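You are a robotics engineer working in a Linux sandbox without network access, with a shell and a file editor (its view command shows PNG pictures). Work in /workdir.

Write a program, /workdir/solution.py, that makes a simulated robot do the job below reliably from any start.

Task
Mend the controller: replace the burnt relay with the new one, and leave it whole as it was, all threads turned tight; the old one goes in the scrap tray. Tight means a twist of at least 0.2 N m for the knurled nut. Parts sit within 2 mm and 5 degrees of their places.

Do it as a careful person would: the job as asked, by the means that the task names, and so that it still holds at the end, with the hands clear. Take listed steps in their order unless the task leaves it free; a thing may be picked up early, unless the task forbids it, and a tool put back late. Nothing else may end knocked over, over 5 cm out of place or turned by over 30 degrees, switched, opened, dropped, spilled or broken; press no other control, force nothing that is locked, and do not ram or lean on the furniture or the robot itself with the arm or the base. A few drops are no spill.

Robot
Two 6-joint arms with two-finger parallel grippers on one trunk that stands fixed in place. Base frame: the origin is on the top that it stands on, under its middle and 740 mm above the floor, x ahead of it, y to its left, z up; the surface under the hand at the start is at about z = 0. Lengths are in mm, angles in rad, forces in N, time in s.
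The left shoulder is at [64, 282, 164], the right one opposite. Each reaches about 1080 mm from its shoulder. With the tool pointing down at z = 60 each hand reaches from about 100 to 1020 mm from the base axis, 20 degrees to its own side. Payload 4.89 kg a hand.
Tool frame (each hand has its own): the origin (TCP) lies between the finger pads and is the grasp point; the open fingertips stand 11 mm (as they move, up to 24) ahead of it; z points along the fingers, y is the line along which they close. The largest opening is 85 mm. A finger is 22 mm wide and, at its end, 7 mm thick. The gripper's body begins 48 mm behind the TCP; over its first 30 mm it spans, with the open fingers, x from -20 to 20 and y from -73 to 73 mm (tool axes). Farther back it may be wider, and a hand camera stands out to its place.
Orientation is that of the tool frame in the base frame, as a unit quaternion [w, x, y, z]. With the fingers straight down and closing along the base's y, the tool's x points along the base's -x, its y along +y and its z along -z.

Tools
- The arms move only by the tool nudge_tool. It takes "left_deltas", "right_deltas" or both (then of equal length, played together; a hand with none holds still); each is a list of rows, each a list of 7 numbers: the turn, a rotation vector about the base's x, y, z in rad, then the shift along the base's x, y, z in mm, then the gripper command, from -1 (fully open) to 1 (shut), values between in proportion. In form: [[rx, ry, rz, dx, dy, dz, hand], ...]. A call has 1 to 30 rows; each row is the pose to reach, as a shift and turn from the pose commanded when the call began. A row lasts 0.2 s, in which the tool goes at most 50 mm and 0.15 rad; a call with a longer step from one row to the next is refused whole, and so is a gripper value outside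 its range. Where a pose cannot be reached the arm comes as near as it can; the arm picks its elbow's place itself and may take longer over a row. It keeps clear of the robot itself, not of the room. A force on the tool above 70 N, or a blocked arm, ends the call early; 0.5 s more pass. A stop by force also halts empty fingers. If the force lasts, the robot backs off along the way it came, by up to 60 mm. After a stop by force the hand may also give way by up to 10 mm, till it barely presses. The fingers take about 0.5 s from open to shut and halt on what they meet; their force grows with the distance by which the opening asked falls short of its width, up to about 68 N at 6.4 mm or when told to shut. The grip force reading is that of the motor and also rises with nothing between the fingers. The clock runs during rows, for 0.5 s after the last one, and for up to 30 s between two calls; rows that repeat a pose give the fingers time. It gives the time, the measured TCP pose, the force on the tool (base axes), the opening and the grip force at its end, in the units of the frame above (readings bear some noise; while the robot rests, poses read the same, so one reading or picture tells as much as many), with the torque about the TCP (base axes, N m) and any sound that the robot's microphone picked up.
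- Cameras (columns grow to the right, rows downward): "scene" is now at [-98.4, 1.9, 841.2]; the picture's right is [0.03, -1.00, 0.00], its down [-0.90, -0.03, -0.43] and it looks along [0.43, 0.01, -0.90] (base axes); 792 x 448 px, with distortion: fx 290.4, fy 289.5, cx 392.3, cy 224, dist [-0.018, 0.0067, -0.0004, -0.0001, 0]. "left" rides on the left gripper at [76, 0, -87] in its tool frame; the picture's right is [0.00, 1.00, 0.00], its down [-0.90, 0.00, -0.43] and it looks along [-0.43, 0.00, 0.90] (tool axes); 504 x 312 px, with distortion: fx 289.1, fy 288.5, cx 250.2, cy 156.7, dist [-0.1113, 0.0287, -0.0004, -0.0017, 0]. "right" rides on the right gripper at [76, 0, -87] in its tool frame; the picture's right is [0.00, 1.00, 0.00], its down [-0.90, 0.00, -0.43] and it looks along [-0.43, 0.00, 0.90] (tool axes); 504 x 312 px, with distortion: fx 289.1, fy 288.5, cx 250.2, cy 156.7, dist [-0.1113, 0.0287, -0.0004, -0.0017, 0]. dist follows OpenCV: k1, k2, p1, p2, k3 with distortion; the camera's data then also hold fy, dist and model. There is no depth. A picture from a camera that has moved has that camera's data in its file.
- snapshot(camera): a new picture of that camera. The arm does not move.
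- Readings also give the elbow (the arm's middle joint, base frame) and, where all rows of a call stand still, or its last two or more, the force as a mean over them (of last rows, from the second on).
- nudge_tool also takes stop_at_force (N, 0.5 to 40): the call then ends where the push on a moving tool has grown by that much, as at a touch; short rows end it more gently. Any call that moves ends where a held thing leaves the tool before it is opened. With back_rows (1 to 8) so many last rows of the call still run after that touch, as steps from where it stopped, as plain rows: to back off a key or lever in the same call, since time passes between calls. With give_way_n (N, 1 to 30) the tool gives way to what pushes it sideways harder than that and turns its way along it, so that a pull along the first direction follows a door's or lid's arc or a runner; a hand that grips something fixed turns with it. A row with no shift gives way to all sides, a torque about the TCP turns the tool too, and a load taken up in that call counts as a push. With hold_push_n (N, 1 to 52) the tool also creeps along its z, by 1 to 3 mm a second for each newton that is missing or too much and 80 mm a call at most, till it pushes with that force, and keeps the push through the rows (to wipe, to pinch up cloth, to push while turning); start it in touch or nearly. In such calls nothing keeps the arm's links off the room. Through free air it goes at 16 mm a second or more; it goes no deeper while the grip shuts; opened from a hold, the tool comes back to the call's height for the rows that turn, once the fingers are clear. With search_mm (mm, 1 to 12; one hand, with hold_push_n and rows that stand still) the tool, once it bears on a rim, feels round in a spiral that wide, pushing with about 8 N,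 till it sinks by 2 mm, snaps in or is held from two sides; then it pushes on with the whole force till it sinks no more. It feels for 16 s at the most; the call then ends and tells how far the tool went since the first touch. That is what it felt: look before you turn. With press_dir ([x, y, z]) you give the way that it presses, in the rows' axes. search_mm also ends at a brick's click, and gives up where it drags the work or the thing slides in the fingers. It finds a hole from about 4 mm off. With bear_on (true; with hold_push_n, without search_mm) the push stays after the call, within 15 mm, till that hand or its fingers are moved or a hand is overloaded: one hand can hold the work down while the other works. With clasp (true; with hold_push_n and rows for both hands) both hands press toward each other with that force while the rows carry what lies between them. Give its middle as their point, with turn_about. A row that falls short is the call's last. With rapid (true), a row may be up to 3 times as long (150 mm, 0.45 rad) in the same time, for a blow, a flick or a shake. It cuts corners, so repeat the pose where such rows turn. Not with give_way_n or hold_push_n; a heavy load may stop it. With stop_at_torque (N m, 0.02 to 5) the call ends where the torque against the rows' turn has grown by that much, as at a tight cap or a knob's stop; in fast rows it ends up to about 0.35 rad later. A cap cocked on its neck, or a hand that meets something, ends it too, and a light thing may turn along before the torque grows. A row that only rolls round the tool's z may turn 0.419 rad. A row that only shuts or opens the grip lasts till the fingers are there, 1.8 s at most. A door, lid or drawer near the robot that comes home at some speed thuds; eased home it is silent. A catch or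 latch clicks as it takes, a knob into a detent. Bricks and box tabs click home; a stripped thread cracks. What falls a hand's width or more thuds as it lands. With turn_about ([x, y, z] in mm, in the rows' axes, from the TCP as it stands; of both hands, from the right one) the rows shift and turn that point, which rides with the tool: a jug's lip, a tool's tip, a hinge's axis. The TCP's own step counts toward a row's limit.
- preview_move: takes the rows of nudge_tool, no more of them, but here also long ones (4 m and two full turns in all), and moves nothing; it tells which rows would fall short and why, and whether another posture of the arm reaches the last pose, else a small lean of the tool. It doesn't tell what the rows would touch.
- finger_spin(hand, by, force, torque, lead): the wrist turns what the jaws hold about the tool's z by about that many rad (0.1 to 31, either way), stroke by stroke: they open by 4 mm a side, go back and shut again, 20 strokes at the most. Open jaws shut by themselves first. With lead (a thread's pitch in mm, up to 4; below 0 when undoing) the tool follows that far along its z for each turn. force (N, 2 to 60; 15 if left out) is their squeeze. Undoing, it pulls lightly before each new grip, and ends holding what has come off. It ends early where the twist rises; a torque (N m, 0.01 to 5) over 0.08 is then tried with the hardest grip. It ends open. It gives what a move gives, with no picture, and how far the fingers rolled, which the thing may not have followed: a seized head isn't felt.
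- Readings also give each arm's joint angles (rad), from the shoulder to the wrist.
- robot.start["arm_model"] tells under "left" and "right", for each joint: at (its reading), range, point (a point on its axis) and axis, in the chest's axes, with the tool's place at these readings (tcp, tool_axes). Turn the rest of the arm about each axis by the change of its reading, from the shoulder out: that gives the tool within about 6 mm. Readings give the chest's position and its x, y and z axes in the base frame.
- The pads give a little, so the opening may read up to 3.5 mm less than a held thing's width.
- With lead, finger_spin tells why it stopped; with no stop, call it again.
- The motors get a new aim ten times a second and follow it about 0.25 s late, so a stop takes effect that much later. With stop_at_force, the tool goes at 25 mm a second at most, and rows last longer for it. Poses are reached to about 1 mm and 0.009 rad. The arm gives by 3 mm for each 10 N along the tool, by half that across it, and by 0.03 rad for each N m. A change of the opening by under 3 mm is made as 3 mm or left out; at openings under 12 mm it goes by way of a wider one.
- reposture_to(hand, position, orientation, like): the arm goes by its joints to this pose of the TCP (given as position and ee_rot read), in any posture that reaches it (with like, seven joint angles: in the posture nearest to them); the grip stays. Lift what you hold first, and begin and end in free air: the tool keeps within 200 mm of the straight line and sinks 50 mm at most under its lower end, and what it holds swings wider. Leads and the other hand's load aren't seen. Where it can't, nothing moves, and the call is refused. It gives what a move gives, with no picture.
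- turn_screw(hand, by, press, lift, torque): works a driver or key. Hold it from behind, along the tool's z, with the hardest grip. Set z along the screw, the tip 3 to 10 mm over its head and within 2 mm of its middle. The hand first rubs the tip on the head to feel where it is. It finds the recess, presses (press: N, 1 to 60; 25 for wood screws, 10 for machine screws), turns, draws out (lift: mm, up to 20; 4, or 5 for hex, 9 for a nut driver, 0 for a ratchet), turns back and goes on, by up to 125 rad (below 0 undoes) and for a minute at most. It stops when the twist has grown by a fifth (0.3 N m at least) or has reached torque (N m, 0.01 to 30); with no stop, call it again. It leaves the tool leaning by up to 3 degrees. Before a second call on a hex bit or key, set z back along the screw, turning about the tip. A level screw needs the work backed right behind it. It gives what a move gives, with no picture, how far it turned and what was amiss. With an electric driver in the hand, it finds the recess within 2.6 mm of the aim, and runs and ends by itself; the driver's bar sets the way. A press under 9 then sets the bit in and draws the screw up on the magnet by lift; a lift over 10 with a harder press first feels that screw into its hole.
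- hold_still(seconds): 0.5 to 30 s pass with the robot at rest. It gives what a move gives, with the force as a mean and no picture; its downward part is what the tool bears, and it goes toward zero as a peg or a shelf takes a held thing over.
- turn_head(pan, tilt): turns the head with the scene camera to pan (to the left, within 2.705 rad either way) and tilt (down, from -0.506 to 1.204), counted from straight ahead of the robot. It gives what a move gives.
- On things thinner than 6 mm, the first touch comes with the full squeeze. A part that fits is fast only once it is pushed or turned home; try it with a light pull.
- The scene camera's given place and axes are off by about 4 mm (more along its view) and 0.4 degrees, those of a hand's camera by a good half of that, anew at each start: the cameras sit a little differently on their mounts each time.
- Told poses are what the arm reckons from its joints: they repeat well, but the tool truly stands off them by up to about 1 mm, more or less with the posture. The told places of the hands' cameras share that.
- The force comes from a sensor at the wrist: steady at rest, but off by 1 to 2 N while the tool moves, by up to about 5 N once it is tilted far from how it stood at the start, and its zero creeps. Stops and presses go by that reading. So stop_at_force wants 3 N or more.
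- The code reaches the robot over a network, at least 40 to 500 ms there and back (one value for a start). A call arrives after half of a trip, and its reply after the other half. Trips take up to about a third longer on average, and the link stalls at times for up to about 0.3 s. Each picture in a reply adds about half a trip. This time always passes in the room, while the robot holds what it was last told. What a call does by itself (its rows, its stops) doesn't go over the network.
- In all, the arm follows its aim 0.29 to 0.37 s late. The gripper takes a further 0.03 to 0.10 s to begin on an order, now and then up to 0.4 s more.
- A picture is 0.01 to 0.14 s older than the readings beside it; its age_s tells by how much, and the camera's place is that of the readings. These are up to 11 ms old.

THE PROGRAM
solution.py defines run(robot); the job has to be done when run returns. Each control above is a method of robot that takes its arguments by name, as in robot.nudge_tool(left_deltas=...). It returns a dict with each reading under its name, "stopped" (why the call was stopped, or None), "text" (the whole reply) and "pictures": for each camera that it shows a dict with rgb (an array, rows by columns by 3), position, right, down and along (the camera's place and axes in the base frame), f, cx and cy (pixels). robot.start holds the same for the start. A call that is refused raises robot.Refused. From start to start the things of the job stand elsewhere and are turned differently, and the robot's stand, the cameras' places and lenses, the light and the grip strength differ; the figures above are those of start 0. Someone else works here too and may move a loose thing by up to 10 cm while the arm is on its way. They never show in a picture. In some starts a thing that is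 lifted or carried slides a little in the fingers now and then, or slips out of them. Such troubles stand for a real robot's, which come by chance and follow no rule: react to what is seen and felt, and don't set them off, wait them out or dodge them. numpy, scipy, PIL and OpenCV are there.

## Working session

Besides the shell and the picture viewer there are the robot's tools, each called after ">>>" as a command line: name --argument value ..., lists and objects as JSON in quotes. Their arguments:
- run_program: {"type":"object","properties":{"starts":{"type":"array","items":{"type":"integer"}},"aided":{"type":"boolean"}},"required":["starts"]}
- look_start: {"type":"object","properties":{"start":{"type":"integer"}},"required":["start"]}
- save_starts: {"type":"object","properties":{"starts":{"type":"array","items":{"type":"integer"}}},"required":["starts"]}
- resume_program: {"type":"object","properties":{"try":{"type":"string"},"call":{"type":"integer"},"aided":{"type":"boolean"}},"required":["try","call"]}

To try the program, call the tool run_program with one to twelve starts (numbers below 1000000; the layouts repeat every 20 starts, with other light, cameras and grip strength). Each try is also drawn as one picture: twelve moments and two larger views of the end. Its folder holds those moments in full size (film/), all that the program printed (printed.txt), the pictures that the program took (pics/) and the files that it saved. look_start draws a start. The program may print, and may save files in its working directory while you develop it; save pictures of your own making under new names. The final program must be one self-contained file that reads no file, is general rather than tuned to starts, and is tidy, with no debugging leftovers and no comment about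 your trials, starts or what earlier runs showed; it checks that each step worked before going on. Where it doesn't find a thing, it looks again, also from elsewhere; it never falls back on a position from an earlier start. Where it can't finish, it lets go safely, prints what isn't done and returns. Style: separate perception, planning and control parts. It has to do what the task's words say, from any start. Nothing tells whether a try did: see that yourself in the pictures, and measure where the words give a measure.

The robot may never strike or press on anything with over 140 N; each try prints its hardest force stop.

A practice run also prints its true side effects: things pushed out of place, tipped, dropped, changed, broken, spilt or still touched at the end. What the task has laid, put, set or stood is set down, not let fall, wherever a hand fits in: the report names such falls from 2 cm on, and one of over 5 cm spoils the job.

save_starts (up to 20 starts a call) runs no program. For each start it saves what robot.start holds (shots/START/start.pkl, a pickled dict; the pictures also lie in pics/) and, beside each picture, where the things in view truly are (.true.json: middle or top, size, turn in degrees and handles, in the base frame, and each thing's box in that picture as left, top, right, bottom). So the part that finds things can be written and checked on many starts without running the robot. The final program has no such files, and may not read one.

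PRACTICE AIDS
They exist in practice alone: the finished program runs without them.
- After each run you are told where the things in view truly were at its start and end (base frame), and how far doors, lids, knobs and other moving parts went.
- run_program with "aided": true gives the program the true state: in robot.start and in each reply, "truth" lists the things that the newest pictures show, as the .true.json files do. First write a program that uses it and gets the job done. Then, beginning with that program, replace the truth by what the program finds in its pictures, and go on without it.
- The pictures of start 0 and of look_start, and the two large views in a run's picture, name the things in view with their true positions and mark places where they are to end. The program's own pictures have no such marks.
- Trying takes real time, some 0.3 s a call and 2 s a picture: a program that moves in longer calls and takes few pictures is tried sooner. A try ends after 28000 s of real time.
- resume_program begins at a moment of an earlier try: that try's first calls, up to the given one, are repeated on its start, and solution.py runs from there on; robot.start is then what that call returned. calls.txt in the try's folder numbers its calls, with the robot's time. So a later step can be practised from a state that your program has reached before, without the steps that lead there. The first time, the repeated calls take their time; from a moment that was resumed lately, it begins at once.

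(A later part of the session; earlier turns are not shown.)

```bash
cd /workdir && cat dev/src/a_head.py dev/src/b_parts.py dev/src/c_view.py
```

```text
"""Replace the controller's burnt relay with the new one and close the controller again.

The file has five parts: geometry, perception, planning, control and the job itself.
Lengths are in mm, angles in rad, forces in N; a pose is a 4 x 4 matrix in the base frame.
"""
import contextlib
import itertools
from dataclasses import dataclass, replace
from functools import partial

import cv2
import numpy as np
from scipy import ndimage
from scipy.spatial.transform import Rotation

# ======================================================================================
# Geometry
# ======================================================================================

DEG = np.pi / 180
UP = np.array([0.0, 0.0, 1.0])


def shift(x=0.0, y=0.0, z=0.0):
    pose = np.eye(4)
    pose[:3, 3] = x, y, z
    return pose


def turn(x=0.0, y=0.0, z=0.0):
    """The pose that turns by the rotation vector (x, y, z)."""
    pose = np.eye(4)
    pose[:3, :3] = cv2.Rodrigues(np.array([x, y, z], float))[0]
    return pose


def inv(pose):
    return np.linalg.inv(pose)


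def place_of(pose):
    return pose[:3, 3].copy()


def turn_of(pose):
    return Rotation.from_matrix(pose[:3, :3]).as_rotvec()


def moved_to(pose, place):
    return shift(*(place - pose[:3, 3])) @ pose


def carried(pose, points):
    return np.asarray(points, float) @ pose[:3, :3].T + pose[:3, 3]


def about(point, rotation):
    """The given rotation, carried out about a point."""
    return shift(*point) @ rotation @ shift(*-np.asarray(point, float))


def bearing(vector):
    return np.arctan2(vector[1], vector[0])


def wrapped(angle):
    return (angle + np.pi) % (2 * np.pi) - np.pi


def length(vector):
    return np.linalg.norm(vector, axis=-1)


def swing(a, b):
    """The shortest rotation vector that takes the unit vector a to b."""
    axis = np.cross(a, b)
    return axis * np.arctan2(length(axis), a @ b) / max(length(axis), 1e-9)


def gap(a, b):
    """Distance and angle between two poses."""
    return length(a[:3, 3] - b[:3, 3]), length(turn_of(inv(a) @ b))


def corners(xs, ys, zs):
    return np.array(list(itertools.product(xs, ys, zs)), float)


def circle(radius, x=0.0, y=0.0, z=0.0, count=36):
    angles = np.arange(count) * 2 * np.pi / count
    return np.c_[x + radius * np.cos(angles), y + radius * np.sin(angles), np.full(count, z)]


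DOWN = turn(y=np.pi)                    # fingers straight down, camera on the -x side
ACROSS = turn(z=np.pi / 2) @ DOWN       # fingers closing along x, camera on the -y side


class Trouble(Exception):
    """A step has not worked."""


class Lost(Trouble):
    """Something was looked for everywhere and not found."""


# ======================================================================================
# The parts
# ======================================================================================
# A part's frame lies in the middle of its body, with y along its length and z up.
# The controller's frame lies on the bench under its middle.

STUD_YS, STUD_TOP = (72.0, -72.0), 78.0
SOCKET_YS = (-44.0, 0.0, 44.0)
BOARD_Z = 23.6
RELAY_SEAT, BAR_SEAT, LID_SEAT, NUT_SEAT = 45.0, 63.0, 46.5, 78.0
THREAD_PITCH = 1.0
TRAY_FLOOR = 4.0


@dataclass
class Outline:
    """The convex outline of some points of a part, to be laid on a picture's edges."""
    points: np.ndarray
    channel: str = None         # in which the inside is lighter; None takes any change of colour
    facing: np.ndarray = None   # of a flat face that is seen from this side only
    lowest: float = -np.inf     # what lies lower on the part is left out


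@dataclass(eq=False)
class Part:
    name: str
    size: tuple
    colour: str
    outlines: list              # the first one frames the whole top
    grip_axes: tuple = ((1, 0, 0),)
    width: float = 0.0          # between the fingers
    handle: float = 0.0         # height of the gripped spot over the middle
    bite: float = 0.0           # how far the fingertips go past that spot
    legs: float = 0.0           # what stands out below the body
    hole_mouth: float = 0.0     # height over the middle at which a stud enters it
    crown: tuple = None         # the box that stands out above it
    pose: np.ndarray = None
    fitted: bool = True         # sits in the controller
    fallen: bool = False        # was dropped and may lie anyhow

    def box(self):
        x, y, z = np.array(self.size) / 2
        return (-x, x), (-y, y), (-z - self.legs, z)

    def boxes(self):
        return [self.box(), self.crown] if self.crown else [self.box()]

    def resting(self, attitude, x, y, floor=0.0):
        """The part's pose when it rests on a floor, turned like `attitude`."""
        attitude = moved_to(attitude, np.zeros(3))
        return shift(x, y, floor - carried(attitude, corners(*self.box()))[:, 2].min()) @ attitude


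def holes(ys, z):
    return [Outline(circle(3.4, y=y, z=z, count=20), facing=UP) for y in ys]


def make_nut():
    axes = tuple((np.cos(a), np.sin(a), 0) for a in np.arange(6) * np.pi / 6)
    return Part("nut", (26, 26, 14), "gold", [Outline(circle(13.1, z=7), "red"), *holes([0], 7)], axes, 25.5, bite=5)


def make_lid():
    top = Outline(corners((-46.3, 46.3), (-88.4, 88.4), (-24.5, 24.5)), lowest=24.4)
    fins = [Outline(corners((x - 1, x + 1), (-28, 28), [42.5]), "light") for x in np.linspace(-17, 17, 7)]
    return Part("lid", (92, 176, 49), "grey", [top, *fins, *holes(STUD_YS, 24.5)], width=36, handle=33.5, bite=6,
                hole_mouth=21.5, crown=((-18, 18), (-28, 28), (24.5, 42.5)))


def make_bar():
    prism = np.r_[corners((-9.1, 9.1), (-77, 77), (-5, 5)), corners((-6, 6), (-80, 80), (-5, 5))]
    return Part("bar", (18, 160, 10), "yellow", [Outline(prism, "warm"), *holes(STUD_YS, 5)],
                width=18, bite=3.5, hole_mouth=-5)


def make_relay(name):
    body = corners((-14, 14), (-14, 14), (-13, 13))
    faces = [Outline(body[body @ normal > 0], facing=normal) for normal in np.r_[np.eye(3), -np.eye(3)]]
    return Part(name, (28, 28, 26), "grey", [Outline(body), *faces], ((1, 0, 0), (0, 1, 0)), 28, bite=3, legs=8)


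def make_tray():
    return Part("tray", (96, 124, 22), "red", [Outline(corners((-48, 48), (-62, 62), (-11, 11)), "warm")])


CLOSED = ([Outline(o.points + [0, 0, LID_SEAT], o.channel, lowest=o.lowest + LID_SEAT)
           for o in make_lid().outlines[:-2]]
          + [Outline(circle(13.1, y=y, z=NUT_SEAT + 7), "red") for y in STUD_YS])
BOARD = [Outline(corners((-37, 37), (-62, 62), [BOARD_Z]), "dark")]
PINS = corners((-6, 6), (-9, 9), (-17, -18.5, -20))
OPEN_CONTROLLER = [((-62, 62), (-112, 112), (0, 10)), ((-56, 56), (-98, 98), (0, 26)),
                   ((-19, 19), (-64, 64), (0, 58)), ((-6, 6), (-78, -66), (0, STUD_TOP)),
                   ((-6, 6), (66, 78), (0, STUD_TOP))]


def fingertip(opening):
    """How far the fingertips stand ahead of the TCP."""
    return np.interp(opening, (0, 14, 28, 40, 60, 73, 85), (24.2, 24.2, 23.6, 22.5, 19, 15.5, 11))


# ======================================================================================
# Perception
# ======================================================================================

EDGE_CONTRAST = 2.5
LEVEL = (8, 8, 0, 0, 0, 10 * DEG)       # the freedom of a part that rests on a known floor


class View:
    """A picture with its camera's pose, split into the colour classes that the job needs."""

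    def __init__(self, picture, mount_error=None, tool=None, opening=None):
        camera = shift(*picture["position"])
        camera[:3, :3] = np.array([picture[key] for key in ("right", "down", "along")]).T
        self.told_camera = camera
        self.camera = camera if mount_error is None else camera @ mount_error
        self.tool = tool
        self.focal = np.array([picture["f"], picture.get("fy", picture["f"])])
        self.middle = np.array([picture["cx"], picture["cy"]])
        self.distortion = np.array(picture.get("dist", np.zeros(5)), float)

        self.rgb = cv2.GaussianBlur(np.asarray(picture["rgb"], np.float32), (0, 0), 0.7)
        red, green, blue = cv2.split(self.rgb)
        hue, saturation, value = cv2.split(cv2.cvtColor(self.rgb, cv2.COLOR_RGB2HSV))
        self.channels = {"light": (red + 2 * green + blue) / 4, "red": red, "warm": red - blue,
                         "dark": -red, "gold": (red + green) / 2 - blue}
        self.clear = np.ones(hue.shape, bool) if tool is None else ~self._fingers(opening)
        self.mat = self.clear & (abs(hue - 152) < 24) & (saturation > 0.33) & (value > 35)
        self.red = self.clear & (abs(hue - 180) > 164) & (saturation > 0.55) & (value > 45)
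        self.yellow = self.clear & (abs(hue - 43) < 19) & (saturation > 0.45) & (value > 50)
        self.blue = self.clear & (abs(hue - 225) < 20) & (saturation > 0.45) & (value > 45)
        self.gold = self.yellow | self.clear & (red > 235) & (green > 215)
        dim = value < (1.05 * np.median(value[self.mat]) if self.mat.any() else 150)
        self.grey = self.clear & dim & ~(self.mat | self.red | self.yellow | self.blue)

    def project(self, points, camera=None):
        """The pixels (column, row) of points given in the base frame."""
        local = carried(inv(self.camera if camera is None else camera), points)
        depth = np.maximum(local[..., 2], 1.0)
        x, y = np.clip(local[..., 0] / depth, -2, 2), np.clip(local[..., 1] / depth, -2, 2)
        k1, k2, p1, p2, k3 = self.distortion
        r = x * x + y * y
        radial = 1 + r * (k1 + r * (k2 + r * k3))
        bent = np.stack([x * radial + 2 * p1 * x * y + p2 * (r + 2 * x * x),
                         y * radial + 2 * p2 * x * y + p1 * (r + 2 * y * y)], axis=-1)
        return bent * self.focal + self.middle

    def rays(self, pixels):
        bent = (np.reshape(pixels, (-1, 1, 2)) - self.middle) / self.focal
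        flat = cv2.undistortPoints(bent, np.eye(3), self.distortion)[:, 0]
        rays = np.c_[flat, np.ones(len(flat))] @ self.camera[:3, :3].T
        return rays / length(rays)[:, None]

    def on_level(self, pixels, height):
        """Where the pixels' rays meet the level plane at that height."""
        rays, eye = self.rays(pixels), place_of(self.camera)
        return eye + rays * (height - eye[2]) / np.minimum(rays[:, 2:], -0.05)

    def read(self, image, pixels):
        """The image's values at the pixels; 0 outside of the picture."""
        where = [pixels[..., 1], pixels[..., 0]]
        return ndimage.map_coordinates(image.astype(np.float32, copy=False), where, order=1)

    def share(self, mask, points):
        """Which share of the points in clear view falls on the mask."""
        pixels = self.project(points)
        return self.read(mask, pixels).sum() / max(self.read(self.clear, pixels).sum(), 1.0)

    def _fingers(self, opening):
        mask = np.zeros(self.rgb.shape[:2], np.uint8)
        half, tip = opening / 2, fingertip(opening)
        finger = np.r_[corners((-12, 12), (half - 1, half + 12), [tip + 1]),
                       corners((-15, 15), (half - 1, half + 32), [tip - 48])]
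        links = corners((-20, 20), (half - 1, 80), (tip - 48, -48))
        for part, side in itertools.product((finger, links), (-1, 1)):
            pixels = self.project(carried(self.tool, part * [1, side, 1]))
            cv2.fillConvexPoly(mask, cv2.convexHull(pixels.round().astype(np.int32)), 1)
        return cv2.dilate(mask, np.ones((5, 5), np.uint8)) > 0


def match_edges(view, outline, pose, reach):
    """Seek the picture's edges up to `reach` pixels from an outline that is laid over it.

    Gives the matched points of the outline, their normals and the found pixels, and how many
    points were in view.
    """
    local = carried(inv(view.camera) @ pose, outline.points)
    flat = (local[:, :2] / np.maximum(local[:, 2:], 20.0) * view.focal).astype(np.float32)
    ring = cv2.convexHull(flat, returnPoints=False)[:, 0]
    counts = np.clip(length(flat[np.roll(ring, -1)] - flat[ring]) / 4, 1, 24).astype(int)
    side = np.repeat(np.arange(len(ring)), counts)
    first, last = outline.points[ring[side]], outline.points[np.roll(ring, -1)[side]]
    points = first + (last - first) * np.concatenate([(np.arange(n) + 0.5) / n for n in counts])[:, None]

    pixels = view.project(carried(pose, points))
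    along = view.project(carried(pose, points + 0.01 * (last - first))) - pixels
    normals = np.c_[along[:, 1], -along[:, 0]] / (length(along)[:, None] + 1e-12)
    offsets = np.arange(-reach - 1.0, reach + 1.25, 0.5)
    lines = pixels[:, None] + offsets[None, :, None] * normals[:, None]
    clear = view.read(view.clear, lines) > 0.99
    if outline.channel:
        profile = view.read(view.channels[outline.channel], lines)
        fall = profile[:, :-2] - profile[:, 2:]
    else:
        profile = np.stack([view.read(plane, lines) for plane in cv2.split(view.rgb)], axis=-1)
        fall = length(profile[:, :-2] - profile[:, 2:]) / 1.5
    fall = fall * (clear[:, :-2] & clear[:, 2:])
    before, at, after = fall[:, :-2], fall[:, 1:-1], fall[:, 2:]
    peaks = np.where((at >= before) & (at > after) & (at > EDGE_CONTRAST), at, 0)
    best = np.argmax(np.sqrt(peaks) / (1 + (offsets[2:-2] / reach) ** 2), axis=1)
    before, at, after, peak = (a[np.arange(len(best)), best] for a in (before, at, after, peaks))
    offset = offsets[2:-2][best] + 0.25 * (after - before) / np.maximum(2 * at - before - after, 1e-6)

    seen = clear[:, len(offsets) // 2] & (points[:, 2] > outline.lowest)
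    if outline.facing is not None:
        to_eye = place_of(inv(pose) @ view.camera) - points
        seen &= to_eye @ outline.facing > 0.15 * length(to_eye)
    good = seen & (peak > 0)
    return points[good], normals[good], (pixels + offset[:, None] * normals)[good], seen.sum()


def match_all(views, outlines, pose, reach):
    matches, seen = [], 0
    for view in views:
        *found, counts = zip(*(match_edges(view, outline, pose, reach) for outline in outlines))
        matches.append((view, *map(np.concatenate, found)))
        seen += sum(counts)
    return matches, seen


def edge_misses(matches, pose, camera_change=np.eye(4)):
    return np.concatenate([
        ((view.project(carried(pose, points), view.camera @ camera_change) - found) * normals).sum(1)
        for view, points, normals, found in matches])


def small_pose(step):
    return shift(*step[:3]) @ turn(*step[3:])


def robust_step(misses, doubt, scale):
    """The step that makes the misses least; `doubt` is how large each entry may well be."""
    doubt = np.asarray(doubt, float)
    start = misses(0 * doubt)
    slopes = np.array([(misses(1e-3 * row) - start) * 1e3 if row.any() else 0 * start
                       for row in np.diag(doubt)]).T
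    step = np.zeros(len(doubt))
    for _ in range(8):
        weighted = slopes.T / (1 + ((start + slopes @ step) / scale) ** 2) / scale ** 2
        step = -np.linalg.solve(weighted @ slopes + np.eye(len(doubt)), weighted @ start)
    return step * doubt


def fit(views, outlines, guess, doubt, axes=np.eye(4), reaches=(10, 6, 3, 2, 1.5)):
    """Move the guess till its outlines lie on the pictures' edges.

    `doubt` gives the freedom along and about `axes`. Returns the pose and the share of the
    outlines' visible length that found an edge.
    """
    pose = guess
    for reach in reaches:
        matches, seen = match_all(views, outlines, pose, reach)
        frame = moved_to(axes, place_of(pose))
        rest = inv(frame) @ pose
        step = robust_step(lambda s: edge_misses(matches, frame @ small_pose(s) @ rest), doubt, reach / 3)
        pose = frame @ small_pose(step) @ rest
    return pose, (abs(edge_misses(matches, pose)) < 1.0).sum() / max(seen, 12)


def fit_camera_mount(views, outlines, pose):
    """How the camera truly sits on the hand, from views of one level part from several sides."""
    doubt = [*LEVEL, 3, 3, 3, 0.4 * DEG, 0.4 * DEG, 0.4 * DEG]
    error = np.eye(4)
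    for chosen, reach in zip([outlines[:1]] * 3 + [outlines] * 3, (12, 8, 4, 2, 1.5, 1.5)):
        matches, seen = match_all(views, chosen, pose, reach)
        step = robust_step(lambda s: edge_misses(matches, pose @ small_pose(s[:6]), small_pose(s[6:])),
                           doubt, reach / 3)
        pose, error = pose @ small_pose(step[:6]), error @ small_pose(step[6:])
        for view in views:
            view.camera = view.told_camera @ error
    return error, pose, (abs(edge_misses(matches, pose)) < 1.0).sum() / max(seen, 12)
```

```bash
cd /workdir && cat dev/src/d_find.py dev/src/e_plan.py
```

```text
def plan_view(view, image, middle, radius, cell):
    """The image as seen from straight above, on the level through `middle`; [i, j] is x, y."""
    steps = np.arange(-radius, radius + cell / 2, cell)
    points = middle + np.stack(np.meshgrid(steps, steps, [0.0], indexing="ij"), axis=-1)[:, :, 0]
    return view.read(image, view.project(points)), points


def sightings(view, colour, size, middle, radius, most=4):
    """Poses on the level through `middle` at which a patch of that colour and size shows."""
    cell = max(min(size) / 14, radius / 200)
    patch, points = plan_view(view, getattr(view, colour), middle, radius + max(size) / 2, cell)
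    clear, _ = plan_view(view, view.clear, middle, radius + max(size) / 2, cell)
    patch += 0.5 * (1 - clear)
    half = int(np.hypot(*size) / 2 / cell) + 5
    x, y = np.mgrid[-half:half + 1, -half:half + 1] * cell
    yaws = np.arange(0, np.pi / 2 if size[0] == size[1] else np.pi, min(size) / max(size) / 6 + 2 * DEG)
    scores = []
    for yaw in yaws:
        outside = np.maximum(abs(x * np.cos(yaw) + y * np.sin(yaw)) - size[0] / 2,
                             abs(y * np.cos(yaw) - x * np.sin(yaw)) - size[1] / 2) / cell
        inner, ring = outside < -0.5, abs(outside - 2) < 1.5
        scores.append(cv2.filter2D(patch, -1, (inner / inner.sum() - 0.5 * ring / ring.sum()).astype(np.float32)))
    best, best_yaw = np.max(scores, axis=0), yaws[np.argmax(scores, axis=0)]
    best[length(points - middle) > radius] = 0
    poses = []
    while len(poses) < most and best.max() > 0.55:
        peak = np.unravel_index(best.argmax(), best.shape)
        poses.append(shift(*points[peak]) @ turn(z=best_yaw[peak]))
        best[length(points - points[peak]) < 0.6 * max(size)] = 0
    return poses


def find_controller(view):
    """The closed controller's rough pose: two gold nuts on a dark lid, with the mat around it."""
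    labels, count = ndimage.label(view.gold)
    middles = ndimage.center_of_mass(view.gold, labels, range(1, count + 1))
    spots = [view.on_level(middle[::-1], NUT_SEAT + 7)[0]
             for middle, area in zip(middles, np.bincount(labels.ravel())[1:]) if area > 15]
    best, best_score = None, 1.2
    for right, left in itertools.combinations(sorted(spots, key=lambda spot: spot[1]), 2):
        misfit = abs(length(left - right) - np.ptp(STUD_YS))
        if misfit < 10:
            pose = shift(*(right + left)[:2] / 2) @ turn(z=bearing(left - right) - np.pi / 2)
            lid = view.share(view.grey, carried(pose, corners((-32, 32), range(-75, 76, 15), [71])))
            score = lid + view.share(view.mat, carried(pose, circle(150))) - misfit / 40
            if score > best_score:
                best, best_score = pose, score
    return best


def find_level(view, part, near, radius, floor=0.0):
    """Likely poses of a part that rests the right way up on a floor, with their edge shares."""
    top = floor + part.legs + part.size[2]
    found = []
    for guess in sightings(view, part.colour, part.size[:2], np.array([*near[:2], top]), radius):
        pose, _ = fit([view], part.outlines[:1], guess @ shift(z=-part.size[2] / 2), LEVEL, reaches=(14, 8, 4, 2))
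        found.append(fit([view], part.outlines, pose, LEVEL, reaches=(3, 1.5, 1.5)))
    return found


def label_match(view, pose):
    """How much the relay's top looks like its label, 40A, written along the relay's -y."""
    label = np.zeros((112, 112), np.uint8)
    for stroke in ([(32, 72), (32, 40), (14, 64), (38, 64)], [(72, 72), (85, 40), (98, 72)], [(76, 64), (94, 64)]):
        cv2.polylines(label, [np.array(stroke)], False, 255, 6)
    cv2.ellipse(label, (54, 56), (9, 16), 0, 0, 360, 255, 6)
    label = cv2.GaussianBlur(label, (0, 0), 2.5)[6:-6:2, 6:-6:2]
    row, column = np.mgrid[6:106:2, 6:106:2]
    points = np.stack([14 - row / 4, 14 - column / 4, 13 + 0 * row], axis=-1)
    top = view.read(view.channels["light"], view.project(carried(pose, points)))
    return np.corrcoef(top.ravel() + 1e-6 * row.ravel(), label.ravel())[0, 1]


def pin_match(view, pose):
    """How plainly gold pins show where this pose has them; two of the four may be hidden."""
    gold = view.channels["gold"]
    pins = view.read(gold, view.project(carried(pose, PINS))).reshape(4, -1).mean(axis=1)
    around = view.read(gold, view.project(place_of(pose) + circle(26)))
    return (np.sort(pins)[-2] + pins.mean() - 2 * np.median(around)) / 80


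def find_relay(view, part, near, radius, floor=0.0):
    """Likely poses of a relay on a floor, on whichever face it rests, with their edge shares."""
    found = []
    for top in sightings(view, part.colour, (28, 28), np.array([*near[:2], floor + 28]), radius):
        middle = view.project(place_of(top))
        guesses = [moved_to(top @ turn(z=yaw * DEG), view.on_level(middle, floor + height)[0])
                   for height in (14, 21) for yaw in (0, -30, 30)]
        cube, share = max((fit([view], part.outlines[:1], guess, LEVEL, reaches=(12, 8, 5, 3)) for guess in guesses),
                          key=lambda entry: entry[1])
        if share < 0.4:
            continue
        options = []
        for quarter, (tilt, roll) in itertools.product(range(4), ((0, 0), (1, 0), (1, 1), (2, 0))):
            attitude = cube @ turn(z=quarter * np.pi / 2) @ turn(x=tilt * np.pi / 2) @ turn(z=roll * np.pi / 2)
            height = part.resting(attitude, 0, 0, floor)[2, 3]
            pose = moved_to(attitude, view.on_level(view.project(place_of(cube)), height)[0])
            pose, _ = fit([view], part.outlines[:1], pose, LEVEL, reaches=(3,))
            options.append((pin_match(view, pose) if tilt else 3 * (label_match(view, pose) - 0.3), pose))
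        evidence, pose = max(options, key=lambda option: option[0])
        pose, share = fit([view], part.outlines, pose, LEVEL, reaches=(3, 2, 1.5))
        found.append((pose, share if evidence > 0.25 else share / 2))
    return found


def hints(view, part, near, radius):
    """Places on the mat where a far view shows something of the part's colour and size."""
    tops = sightings(view, part.colour, part.size[:2], np.array([*near[:2], part.size[2]]), radius, most=60)
    around = [view.share(view.mat, carried(top, circle(max(part.size) / 2 + 22))) for top in tops]
    return [place_of(tops[n]) for n in np.argsort(around)[::-1][:3] if around[n] > 0.6]


def find(view, part, near, radius, floor=0.0, possible=lambda pose: True):
    """The part's pose within `radius` of `near`, or None."""
    found = (find_relay if part.legs else find_level)(view, part, near, radius, floor)
    found = [(share, pose) for pose, share in found if share > 0.62 and possible(pose)]
    if not found:
        return None
    pose = max(found, key=lambda entry: entry[0])[1]
    if part.legs or part.pose is None:
        return pose
    return min((pose, pose @ turn(z=np.pi)), key=lambda twin: gap(twin, part.pose)[1])


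def find_gripped(view, part, expected):
    """The tool-frame pose and edge share of a part that is gripped but still rests where it lay."""
    pose, share = fit([view], part.outlines, view.tool @ expected, (0.2, 0.2, 0, 0, 0, 0.1 * DEG),
                      reaches=(4, 3, 2, 1.5))
    return (inv(view.tool) @ pose if share > 0.5 else expected), share


def find_carried(view, part, expected):
    """The tool-frame pose of a carried part: its weight may have drawn it down, a touch turned it."""
    def best(guesses, doubt, axes):
        return max((fit([view], part.outlines, guess, doubt, axes, (6, 4, 2, 1.5)) for guess in guesses),
                   key=lambda entry: entry[1])

    known = view.tool @ expected
    pose, share = best([shift(z=-z) @ known for z in (0, 4, 8, 12)], (0.02, 0.02, 3, 0, 0, 0), np.eye(4))
    if share < 0.75:
        guesses = [view.tool @ shift(x, 0, z) @ about((0, 0, 18), turn(y=tilt * DEG)) @ expected
                   for x, z, tilt in corners((0, -5, 5), (0, 5), (0, -10, 10))]
        turned, turned_share = best(guesses, (0.5, 0.05, 0.5, 0, 3 * DEG, 0), view.tool)
        if turned_share > max(share + 0.25, 0.75):
            pose, share = turned, turned_share
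    return inv(view.tool) @ pose if share > 0.45 else expected


def sees_tray(view, tray):
    """Whether red floor shows all round the place where the tray's middle is believed to be."""
    return view.share(view.red, carried(tray.pose, circle(38, z=TRAY_FLOOR - tray.size[2] / 2))) > 0.75


def relay_tops(view, controller):
    """The colour (red less blue) of the relays' tops: their warmest patch and their mean."""
    face = corners(range(-10, 11), range(-10, 11), [RELAY_SEAT + 13])
    warmth = [view.read(view.channels["warm"], view.project(carried(controller, face + [0, y, 0])))
              for y in SOCKET_YS]
    return np.percentile(warmth, 90, axis=1), np.mean(warmth, axis=1)


# ======================================================================================
# Planning
# ======================================================================================

class Arm:
    """What an arm's build implies for a pose of its tool."""

    def __init__(self, model):
        points, axes = np.array(model["point"]), np.array(model["axis"])
        tcp, along = np.array(model["tcp"]), np.array(model["tool_axes"])[2]
        self.foot = points[0, :2]
        self.hand_length = (tcp - points[5]) @ along
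        self.offset = (tcp - self.hand_length * along - points[0]) @ axes[1]
        self.roll_limit = model["range"][6][1] - 0.17

    def wrist(self, tool):
        """The wrist's middle, the way from there to the forearm's end and the arm's side."""
        middle = place_of(tool) - self.hand_length * tool[:3, 2]
        out = middle[:2] - self.foot
        heading = bearing(out) - np.arcsin(np.clip(self.offset / length(out), -1, 1))
        side = np.array([-np.sin(heading), np.cos(heading), 0.0])
        back = np.cross(side, tool[:3, 2])
        return middle, back / length(back), -np.sign(self.offset) * side

    def roll(self, tool):
        """The angle of the last joint, counted anticlockwise as seen from behind the tool."""
        back = self.wrist(tool)[1]
        return np.arctan2(back @ tool[:3, 1], back @ tool[:3, 0])

    def between(self, start, end, step, turn_step):
        """Poses on the straight way, turning the way round that the last joint allows."""
        way = place_of(end) - place_of(start)
        lean = swing(start[:3, 2], end[:3, 2])
        unrolled = moved_to(turn(*lean) @ start, place_of(end))
        twist = self.roll(start) + wrapped(self.roll(unrolled) - self.roll(start)) - self.roll(end)
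        count = int(max(length(way) / step, np.hypot(length(lean), twist) / turn_step)) + 1
        return [moved_to(turn(*lean * t) @ start @ turn(z=twist * t), place_of(start) + way * t)
                for t in np.arange(1, count + 1) / count]

    def suits(self, tool):
        """Whether the pose is well within reach and keeps the wrist off the robot's mast."""
        middle = self.wrist(tool)[0][:2]
        return (275 < length(middle - self.foot) < 790 and length(middle) > 165
                and abs(self.roll(tool)) <= self.roll_limit + 0.02)

    def bulk(self, tool, opening):
        """Points that fill the hand and the wrist."""
        half, tip = opening / 2, fingertip(opening)
        jaw = filled([((-11, 11), (half, half + 11), (tip - 38, tip)),
                      ((-14, 14), (half, half + 30), (tip - 70, tip - 44))])
        middle, back, side = self.wrist(tool)
        joints = [JOINT + middle + 100 * back + aside * side for aside in (0, 127)]
        return np.concatenate([carried(tool, np.r_[jaw, jaw * [1, -1, 1], HAND_BODY]), *joints])


def filled(boxes, spacing=18):
    return np.concatenate([corners(*(np.linspace(a, b, int((b - a) / spacing) + 2) for a, b in box))
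                           for box in boxes])


HAND_BODY = filled([((-20, 20), (-73, 73), (-78, -48)), ((-36, 36), (-36, 36), (-290, -95)),
                    ((-57, -32), (-18, 18), (-120, -81)), ((32, 96), (-21, 21), (-113, -81))])
JOINT = filled([((-50, 50), (-50, 50), (-50, 50))], 40)
TALLEST = 280.0


class Bench:
    """A height map of the bench: what pictures have not shown to be bare mat counts as occupied."""

    CELL = 5.0
    CORNER = np.array([-150.0, -700.0])

    def __init__(self, parts, left_foot, right_foot):
        self.cells = self.CORNER + self.CELL * np.moveaxis(np.mgrid[:200, :300], 0, -1)
        self.unknown = np.full(self.cells.shape[:2], TALLEST)
        self.parts = parts
        self.controller = None
        # what it costs to put something down in a cell: the hands are cramped close to the robot
        self.awkward = sum(12 * np.maximum(radius - length(self.cells - middle), 0)
                           for middle, radius in ((left_foot, 315), (right_foot, 335), ((0, 0), 205)))
        self.awkward += 12 * np.maximum(110 - self.cells[..., 0], 0)

    def avoid(self, pose):
        """Note that a part could not be taken from here."""
        self.awkward += 400 * (length(self.cells - pose[:2, 3]) < 50)

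    def carve(self, view):
        """Nothing stands where the mat shows through."""
        mat = view.mat.astype(np.float32)
        for level in np.r_[0:100:8, 100:TALLEST:20]:
            higher = self.unknown > level
            points = np.c_[self.cells[higher], np.full(higher.sum(), level)]
            self.unknown[higher] = np.where(view.read(mat, view.project(points)) > 0.5, level, self.unknown[higher])

    def explain(self, pose, box, margin):
        """Forget the unknown bulk around something that is now known."""
        (x0, x1), (y0, y1), (z0, z1) = box
        wider = (x0 - margin, x1 + margin), (y0 - margin, y1 + margin), (z0 - margin, z1 + margin)
        self.unknown[self._footprint(pose, wider)] = 0

    def _index(self, points):
        index = np.round((np.asarray(points)[..., :2] - self.CORNER) / self.CELL).astype(int)
        return tuple(np.moveaxis(np.clip(index, 0, np.array(self.unknown.shape) - 1), -1, 0))

    def _footprint(self, pose, box):
        rows, columns = self._index(carried(pose, corners(*box)))
        mask = np.zeros(self.unknown.shape, np.uint8)
        return cv2.fillConvexPoly(mask, cv2.convexHull(np.c_[columns, rows].astype(np.int32)), 1) > 0

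    def heights(self, without=None):
        """Unknown things are taken to rise straight up to a bin's height, and from there to lean back."""
        heights = np.pad(ndimage.median_filter(self.unknown, 3)[1:-1, 1:-1], 1, constant_values=TALLEST)
        heights = np.minimum(heights, 80 + 2 * self.CELL * ndimage.distance_transform_edt(heights > 0))
        solids = [(part.pose, box) for part in self.parts if part is not without and part.pose is not None
                  for box in part.boxes()]
        if self.controller is not None:
            solids += [(self.controller, box) for box in OPEN_CONTROLLER]
        for pose, box in solids:
            heights = np.maximum(heights, self._footprint(pose, box) * carried(pose, corners(*box))[:, 2].max())
        return ndimage.maximum_filter(heights, 3)

    def intrusion(self, heights, points, margin):
        """How deep the points reach into what stands on the bench, or nearer to it than the margin."""
        below = heights[self._index(points)]
        return max(0.0, (below + np.where(below > 0, margin, 0) - points[:, 2]).max())

    def open_at(self, pose):
        """Whether a part could lie here, rather than be printed on something that stands here."""
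        return np.median(self.unknown[self._index(place_of(pose) + circle(45))]) < 20

    def free_places(self, part, attitudes, near):
        """Poses in which the part can be set on the bare mat, the handiest first."""
        taken = (self.heights(part) > 0) | self._footprint(self.controller, HELPER_ROOM)
        room = ndimage.distance_transform_edt(~taken) * self.CELL
        spots = self.cells[::4, ::4][room[::4, ::4] > 25]
        places = []
        for cost, attitude in attitudes:
            origin = part.resting(attitude, 0, 0)
            outline = carried(origin, filled([part.box()], 30))[:, :2]
            clearance = room[self._index(spots[:, None] + outline)].min(axis=1)
            costs = (cost + length(spots - near[:2]) + 8 * np.maximum(40 - clearance, 0)
                     + self.awkward[self._index(spots)])
            places += [(c, shift(*spot) @ origin) for c, spot in zip(costs[clearance > 12], spots[clearance > 12])]
        return cheapest_first(places)

    def route(self, arm, start, goal, opening, load=None, load_pose=None):
        """Way points that lead up, across and down, as low as is safe."""
        heights = ndimage.maximum_filter(self.heights(load), 5)
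        across = [kept_off_the_robot(arm, pose) for pose in arm.between(start, goal, 40, 0.28)[:-1]]
        best = None
        for level in np.arange(max(start[2, 3], goal[2, 3]), 400, 15):
            way = [shift(z=level - pose[2, 3]) @ pose for pose in (start, *across, goal)]
            points = [arm.bulk(pose, opening) for pose in way]
            if load:
                points += [carried(pose @ load_pose, filled([load.box()])) for pose in way]
            cost = 20 * self.intrusion(heights, np.concatenate(points), 12) + level
            if best is None or cost < best[0]:
                best = cost, way
            if cost == level:
                break
        return (best[1] if best else across) + [goal]


HELPER_ROOM = (-75, 75), (-200, 0), (0, 1)      # beside the controller, kept free for the second hand


def cheapest_first(options):
    return [option for _, option in sorted(options, key=lambda entry: entry[0])]


def kept_off_the_robot(arm, tool):
    for middle, radius in ((np.zeros(2), 175), (arm.foot, 285)):
        out = arm.wrist(tool)[0][:2] - middle
        tool = shift(*out * max(radius / length(out) - 1, 0)) @ tool
    return tool


def grasp_pose(part, closing, approach):
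    tool = np.eye(4)
    tool[:3, :3] = np.c_[np.cross(closing, approach), closing, approach]
    tool[:3, 3] = carried(part.pose, (0, 0, part.handle)) + approach * (part.bite - fingertip(part.width))
    return tool


def grasps_from_above(part, axes=None, leans=(0,)):
    """Grasps with their costs, closing along those of the part's axes that lie about level."""
    grasps = []
    for axis, sign, lean in itertools.product(part.grip_axes if axes is None else axes, (1, -1), leans):
        closing = sign * part.pose[:3, :3] @ axis
        if abs(closing[2]) < 0.6:
            down = closing * closing[2] - UP
            approach = turn(*closing * lean)[:3, :3] @ down / length(down)
            grasps.append((200 * np.arccos(-approach[2].clip(-1, 1)), grasp_pose(part, closing, approach)))
    return grasps


def any_grasps(part):
    return grasps_from_above(part, leans=np.array([0, 20, -20, 35, -35]) * DEG)


def plugging_grasps(relay):
    """Grasps of a standing relay that keep the fingers out of the gaps to its neighbours."""
    return grasps_from_above(relay, axes=[(1, 0, 0)])


def tipping_grasps(relay):
    """Grasps half way between the relay's top and the face that is to come up next."""
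    faces = [relay.pose[:3, 2]] if relay.pose[2, 2] > -0.7 else [*relay.pose[:3, :2].T, *-relay.pose[:3, :2].T]
    return [(0, shift(z=2) @ grasp_pose(relay, np.cross(UP, face), -(UP + face) / np.sqrt(2)) @ shift(z=1.5))
            for face in faces]


def yawed(attitude, count=12, cost=40):
    """The attitude turned about the upright in even steps, with costs for turning."""
    return [(cost * abs(wrapped(yaw)), turn(z=yaw) @ attitude) for yaw in np.arange(count) * 2 * np.pi / count]


def levelled(attitude):
    """The nearest attitude in which a face of the part is level."""
    axes = np.r_[attitude[:3, :3].T, -attitude[:3, :3].T]
    return turn(*swing(axes[axes[:, 2].argmax()], UP)) @ attitude


def lookouts(place, height=170):
    """Tool poses, with costs, from which the hand's camera has a clear view of the place."""
    return [(2 * abs(x) + abs(y), shift(place[0], place[1], height) @ attitude @ shift(x, y))
            for _, attitude in yawed(DOWN) for x, y, _ in corners((0, -60, 60), (0, -70, 70, -140, 140), [0])]
```

```bash
cd /workdir && cat dev/src/f_control.py; sed -n 1,290p dev/src/g_job.py
```

```text
# ======================================================================================
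# Control
# ======================================================================================

ROW_TIME = 0.2


class Link:
    """Passes calls to the robot and keeps its newest readings."""

    def __init__(self, robot):
        self.robot = robot
        self.reply = robot.start
        self.hands = [Hand(self, side) for side in ("left", "right")]

    def call(self, name, **arguments):
        try:
            self.reply = getattr(self.robot, name)(**arguments)
        except self.robot.Refused as refusal:
            raise Trouble(f"the robot refused a move: {refusal}") from None
        fell_short = "out of reach" in self.reply["text"]
        if self.reply["stopped"] or fell_short or name != "nudge_tool":
            for hand in self.hands:
                hand.aim = hand.pose
        for hand in self.hands:
            hand.check_load()
        if fell_short:
            raise Trouble("a pose was out of reach")
        return self.reply["stopped"]

    def heard(self, sound):
        return any(line.startswith("heard") and sound in line for line in self.reply["text"].splitlines())

    def picture(self, camera):
        return self.robot.snapshot(camera=camera)["pictures"][camera]


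class Hand:
    """One arm with its gripper and camera."""

    def __init__(self, link, side):
        self.link, self.side = link, side
        self.arm = Arm(link.reply["arm_model"][side])
        self.aim = self.pose                # the pose last asked for
        self.asked_opening = 85.0
        self.mount_error = np.eye(4)        # of the camera
        self.load = None                    # the part held,
        self.load_pose = None               # its pose in the tool frame
        self.load_width = None              # and the opening that it keeps

    def reading(self, name):
        return np.array(self.link.reply[f"{self.side}_{name}"], float)

    @property
    def pose(self):
        pose = shift(*self.reading("position"))
        pose[:3, :3] = Rotation.from_quat(np.roll(self.reading("ee_rot"), -1)).as_matrix()
        return pose

    @property
    def force(self):
        return self.reading("wrist_force")

    @property
    def opening(self):
        return float(self.reading("gripper_width"))

    def look(self):
        return View(self.link.picture(self.side), self.mount_error, self.pose, self.opening)

    def check_load(self):
        if self.load and self.opening < self.load_width - 3:
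            part, self.load = self.load, None
            part.pose, part.fitted, part.fallen = self.pose @ self.load_pose, False, True
            raise Trouble(f"the {part.name} slipped out of the fingers")

    def _rows(self, poses):
        grip = float(np.clip(1 - 2 * self.asked_opening / 85, -1, 1))
        return [[*map(float, turn_of(pose @ inv(self.aim))),
                 *map(float, place_of(pose) - place_of(self.aim)), grip] for pose in poses]

    def reaches(self, poses):
        """Whether the robot finds that it can go through these poses; nothing moves."""
        route = [self.aim]
        for pose in poses:
            route += self.arm.between(route[-1], pose, 250, 1.2)
        try:
            reply = self.link.robot.preview_move(**{f"{self.side}_deltas": self._rows(route[1:][-30:])})
        except self.link.robot.Refused:
            return False
        return "fall short" not in reply["text"]

    def play(self, poses, **options):
        """Go through closely spaced poses. Gives the reason if the robot stops early."""
        while poses:
            batch = list(itertools.takewhile(lambda pose: gap(self.aim, pose)[1] < 2.9, poses[:30]))
            rows, poses, self.aim = self._rows(batch), poses[len(batch):], batch[-1]
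            stopped = self.link.call("nudge_tool", **{f"{self.side}_deltas": rows}, **options)
            if stopped:
                return stopped
        return None

    def move(self, *targets, speed=200, rest=0, **options):
        """Go straight from target to target. Gives the reason if the robot stops early."""
        poses = [self.aim]
        for target in targets:
            if target is targets[-1] or not np.allclose(target, poses[-1]):
                poses += self.arm.between(poses[-1], target, speed * ROW_TIME, 0.145)
        return self.play(poses[1:] + poses[-1:] * rest, **options)

    def go(self, *targets, **options):
        """A move through free air."""
        stopped = self.move(*targets, **options)
        if stopped:
            raise Trouble(f"a move was stopped: {stopped}")

    def settle(self, target, speed=60):
        """A move through free air that ends at rest."""
        self.go(target, speed=speed, rest=2)

    def feel(self, target, force=5, speed=25):
        """Move toward the target; True if a touch ends the move."""
        return bool(self.move(target, speed=speed, stop_at_force=force))

    def lower_onto(self, tool, force=4):
        """Sink till touching, which is expected at this pose; True if it came."""
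        return self.feel(shift(z=5) @ tool, force) or self.feel(shift(z=-6) @ tool, force, speed=8)

    def set_opening(self, opening):
        self.asked_opening = opening
        self.move(self.aim)

    def roll(self, angle, rise=0.0, then=(), axis=None, **options):
        """Turn about the upright through `axis` while rising, then go to the further heights."""
        start = self.aim
        count = int(abs(angle) / 0.41) + 1
        steps = [(angle * n / count, rise * n / count) for n in range(1, count + 1)]
        steps += [(angle, rise + extra) for extra in then]
        axis = place_of(start) if axis is None else axis
        poses = [shift(z=z) @ about(axis, turn(z=a)) @ start for a, z in steps]
        rows = [[0.0, 0.0, float(a), *row[3:]] for (a, _), row in zip(steps, self._rows(poses))]
        self.aim = poses[-1]
        return self.link.call("nudge_tool", **{f"{self.side}_deltas": rows}, **options)


HOVER = 60.0            # from where a part is looked at before it is taken
SPARE_OPENING = 15.0


class Worker:
    """Finds, takes, carries and sets down parts."""

    def __init__(self, robot, parts):
        self.link = Link(robot)
        self.left, self.right = self.link.hands
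        self.bench = Bench(parts, self.left.arm.foot, self.right.arm.foot)
        self.busy = {self.left, self.right}         # hands that are not at rest beside the work

    # ---- moving and looking

    def rest(self, hand):
        if hand in self.busy:
            foot = hand.arm.foot
            self.travel(hand, shift(foot[0] + 370, foot[1] + 100 * np.sign(foot[1]), 350) @ DOWN, alone=False)
            self.busy.discard(hand)

    def make_room_for(self, hand):
        self.rest(self.right if hand is self.left else self.left)

    def travel(self, hand, goal, opening=None, alone=True):
        if alone:
            self.make_room_for(hand)
        if opening is not None:
            hand.asked_opening = opening
        self.busy.add(hand)
        width = max(hand.opening, hand.asked_opening)
        hand.go(*self.bench.route(hand.arm, hand.aim, goal, width, hand.load, hand.load_pose),
                speed=120 if hand.load else 220, rest=1)

    def look(self, hand):
        view = hand.look()
        self.bench.carve(view)
        return view

    def overview(self):
        self.rest(self.right)
        self.rest(self.left)
        view = View(self.link.picture("scene"))
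        self.bench.carve(view)
        return view

    def choose(self, hand, options, part=None, opening=44):
        """Of tool poses with costs, the best that the hand can take up without hitting anything."""
        heights = self.bench.heights(part)
        rated = []
        for cost, tool in options:
            if hand.arm.suits(tool):
                intrusion = self.bench.intrusion(heights, hand.arm.bulk(tool, opening), 2)
                if intrusion < 12:
                    roll = hand.arm.roll(tool)
                    rated.append((cost + 30 * intrusion + 15 * abs(roll - hand.arm.roll(hand.aim))
                                  + 60 * (abs(roll) > 2.6), tool))
        if rated:
            self.make_room_for(hand)
        return next((tool for tool in cheapest_first(rated)[:12] if self.can_reach(hand, tool)), None)

    @staticmethod
    def can_reach(hand, tool):
        high = max(hand.aim[2, 3], tool[2, 3] + 60)
        way = [shift(z=high - pose[2, 3]) @ kept_off_the_robot(hand.arm, pose)
               for pose in hand.arm.between(hand.aim, tool, 120, 1.0)]
        return hand.reaches([*way, tool @ shift(z=-HOVER), tool])

    def look_over(self, place):
        for hand in (self.left, self.right):
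            tool = None if hand.load else self.choose(hand, lookouts(place), opening=85)
            if tool is not None:
                self.travel(hand, tool, 85)
                return self.look(hand)
        return None

    # ---- finding

    def spot(self, view, part, near, radius):
        """Look for a loose part in one view; True if its pose is now known."""
        twins = [other.pose for other in self.bench.parts
                 if other is not part and other.size == part.size and other.pose is not None]

        def possible(pose):
            return self.bench.open_at(pose) and all(gap(pose, twin)[0] > 20 for twin in twins)

        pose = find(view, part, near, radius, possible=possible if part.width else lambda pose: True)
        if pose is not None:
            part.pose, part.fallen = pose, False
            self.bench.explain(pose, part.box(), 14)
        return pose is not None

    def search(self, part):
        """Look around the last known place, then from the head, then all over the bench."""
        near = place_of(self.bench.controller if part.pose is None else part.pose)

        def places():
            if part.pose is not None:
                yield near
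            yield from hints(self.overview(), part, near, 450)
            for radius, count in ((120, 6), (270, 12)):
                yield from near + circle(radius, count=count)

        visited, leads, plan = [], [], places()
        while (place := leads.pop(0) if leads else next(plan, None)) is not None and len(visited) < 40:
            if any(length(place[:2] - other[:2]) < 35 for other in visited):
                continue
            visited.append(place)
            view = self.look_over(place)
            if view is not None:
                if self.spot(view, part, place, 170):
                    return
                leads += [lead for lead in hints(view, part, place, 220) if self.bench.open_at(shift(*lead))][:1]
        raise Lost(f"the {part.name} cannot be found")

    # ---- taking and setting down

    def holder_of(self, part):
        return next((hand for hand in self.link.hands if hand.load is part), None)

    def plan_grasp(self, part, grasps, hands):
        for hand in hands:
            tool = self.choose(hand, grasps(part), part, part.width + SPARE_OPENING)
            if tool is not None:
                return hand, tool
        return None, None

    def pick(self, part, grasps, hands):
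        """Take a loose part after a fresh look at it. Gives the hand, or None if no grasp fits."""
        for _ in range(6):
            hand, tool = self.plan_grasp(part, grasps, hands)
            if hand is None:
                return None
            self.travel(hand, tool @ shift(z=-HOVER), part.width + SPARE_OPENING)
            if not self.spot(self.look(hand), part, place_of(part.pose), 130):
                self.search(part)
                continue
            _, tool = self.plan_grasp(part, grasps, [hand])
            if tool is not None:
                distance, angle = gap(tool @ shift(z=-HOVER), hand.aim)
                if distance < 20 and angle < 20 * DEG:
                    hand.settle(tool @ shift(z=-22), speed=150)
                    if hand.feel(tool):
                        raise Trouble(f"the fingers met something on the way to the {part.name}")
                    self.close_on(hand, part)
                    self.lift(hand, 12)
                    return hand
        raise Trouble(f"the {part.name} does not stay where it was seen")

    def take(self, part):
        """Get a loose part into either hand, in any way. Gives the hand."""
        hand = self.holder_of(part) or self.pick(part, any_grasps, self.link.hands)
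        if hand is None:
            part.fallen = True
            raise Trouble(f"no hand can get at the {part.name}")
        return hand

    def close_on(self, hand, part):
        hand.set_opening(0)
        if abs(hand.opening - part.width) > 3:
            raise Trouble(f"the fingers did not get the {part.name}")
        self.note_load(hand, part)

    @staticmethod
    def note_load(hand, part):
        """The closing fingers centre the part and square it up."""
        held = inv(hand.pose) @ part.pose
        axes = carried(moved_to(held, np.zeros(3)), np.r_[part.grip_axes, np.negative(part.grip_axes)])
        handle = carried(held, (0, 0, part.handle))
        held = shift(y=-handle[1]) @ about(handle, turn(*swing(axes[axes[:, 1].argmax()], np.eye(3)[1]))) @ held
        hand.load_pose, _ = find_gripped(hand.look(), part, held)
        hand.load, hand.load_width = part, hand.opening

    def lift(self, hand, height):
        if hand.feel(shift(z=height) @ hand.aim, 6):
            raise Trouble(f"the {hand.load.name} does not come free")
        hand.load.fitted = False

    @staticmethod
    def check_grip(hand):
        """See how the part sits in the fingers now. Gives the view."""
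        view = hand.look()
        hand.load_pose = find_carried(view, hand.load, hand.load_pose)
        return view

    @staticmethod
    def release(hand, pose):
        hand.load.pose, hand.load = pose, None
        hand.set_opening(hand.load_width + 12)
        hand.settle(hand.aim @ shift(z=-HOVER), speed=150)

    def set_down(self, hand, pose):
        """Lower the held part from above its place till it rests there, and let go."""
        tool = pose @ inv(hand.load_pose)
        hand.go(shift(z=hand.aim[2, 3] - tool[2, 3]) @ tool, speed=150)
        if hand.lower_onto(tool) and hand.pose[2, 3] - tool[2, 3] > 4:
            hand.lower_onto(tool, force=14)
        if hand.pose[2, 3] - tool[2, 3] > 14:
            raise Trouble(f"the {hand.load.name} met something above its place")
        self.release(hand, pose)

    def set_aside(self, hand, attitude=None, next_grasps=grasps_from_above):
        """Set the held part on a free spot of the mat, where the left hand can take it as wanted."""
        part = hand.load
        now = hand.pose @ hand.load_pose
        heights = self.bench.heights(part)

        def free(arm, tool):
            return arm.suits(tool) and not any(
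                self.bench.intrusion(heights, arm.bulk(tool @ shift(z=-back), part.width + SPARE_OPENING), 8) > 2
                for back in (0, HOVER))

        attitudes = yawed(levelled(now) if attitude is None else attitude)
        refused = []
        for pose in self.bench.free_places(part, attitudes, place_of(now)):
            tool = pose @ inv(hand.load_pose)
            if (sum(gap(pose, other)[0] < 50 for other in refused) < 3 and free(hand.arm, tool)
                    and any(free(self.left.arm, grasp) for _, grasp in next_grasps(replace(part, pose=pose)))):
                if self.can_reach(hand, tool):
                    self.travel(hand, shift(z=22) @ tool)
                    self.check_grip(hand)
                    return self.set_down(hand, pose)
                refused.append(pose)
        raise Trouble(f"there is no room to set the {part.name} down")

    def fetch(self, part, grasps=grasps_from_above):
        """Get a loose part into the left hand, moving it to a handier spot first if need be."""
        for _ in range(4):
            if self.left.load is part or not self.right.load and self.pick(part, grasps, [self.left]):
                return
            self.bench.avoid(part.pose)
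            self.set_aside(self.take(part), next_grasps=grasps)
        raise Trouble(f"the left hand cannot get at the {part.name}")

    @staticmethod
    def relax(hand):
        """Stop pushing or pulling, and let go of anything that still sits in the controller."""
        if gap(hand.aim, hand.pose)[0] > 1.2:
            hand.go(hand.pose, speed=40)
        if hand.load and hand.load.fitted:
            hand.load = None
        if not hand.load and hand.asked_opening < hand.opening - 1:
            hand.set_opening(min(hand.opening + 9, 85))

    def back_off(self):
        """After a step that went wrong: free the fingers and rise clear of the work."""
        for hand in self.busy:
            self.relax(hand)
            if hand.aim[2, 3] < 130:
                hand.feel(shift(z=45) @ hand.aim, 15)


# ======================================================================================
# The job
# ======================================================================================

TIGHTENING_TORQUE = 0.35
HOLDING_FORCE = 40.0
NUDGES = [np.eye(4), *(shift(*step) for step in circle(0.9, count=6)), turn(z=0.7 * DEG), turn(z=-0.7 * DEG),
          *(shift(*step) for step in circle(1.8, count=8))]


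class Repair(Worker):

    def __init__(self, robot):
        self.nuts = [make_nut(), make_nut()]
        self.lid, self.bar, self.tray = make_lid(), make_bar(), make_tray()
        self.burnt, self.new = make_relay("burnt relay"), make_relay("new relay")
        self.new.fitted = False
        self.socket = None      # the relay's seat in the controller's frame
        super().__init__(robot, [*self.nuts, self.lid, self.bar, self.tray, self.burnt, self.new])
        self.bench.carve(View(robot.start["pictures"]["scene"]))

    def steps(self):
        studs = list(zip(self.nuts, STUD_YS))
        return [("survey the controller", self.survey),
                ("find the new relay", partial(self.search, self.new)),
                *[("take off a nut", partial(self.take_off_nut, nut, y)) for nut, y in studs],
                ("take off the lid", partial(self.take_off, self.lid, 60)),
                ("take off the bar", partial(self.take_off, self.bar, 24)),
                ("put the burnt relay in the tray", self.scrap_burnt_relay),
                ("plug in the new relay", self.plug_in_new_relay),
                ("put the bar back", partial(self.put_back, self.bar, BAR_SEAT)),
                ("put the lid back", partial(self.put_back, self.lid, LID_SEAT)),
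                *[("screw a nut tight", partial(self.screw_on, nut, y)) for nut, y in studs],
                ("check the work", self.inspect)]

    @property
    def controller(self):
        return self.bench.controller
```

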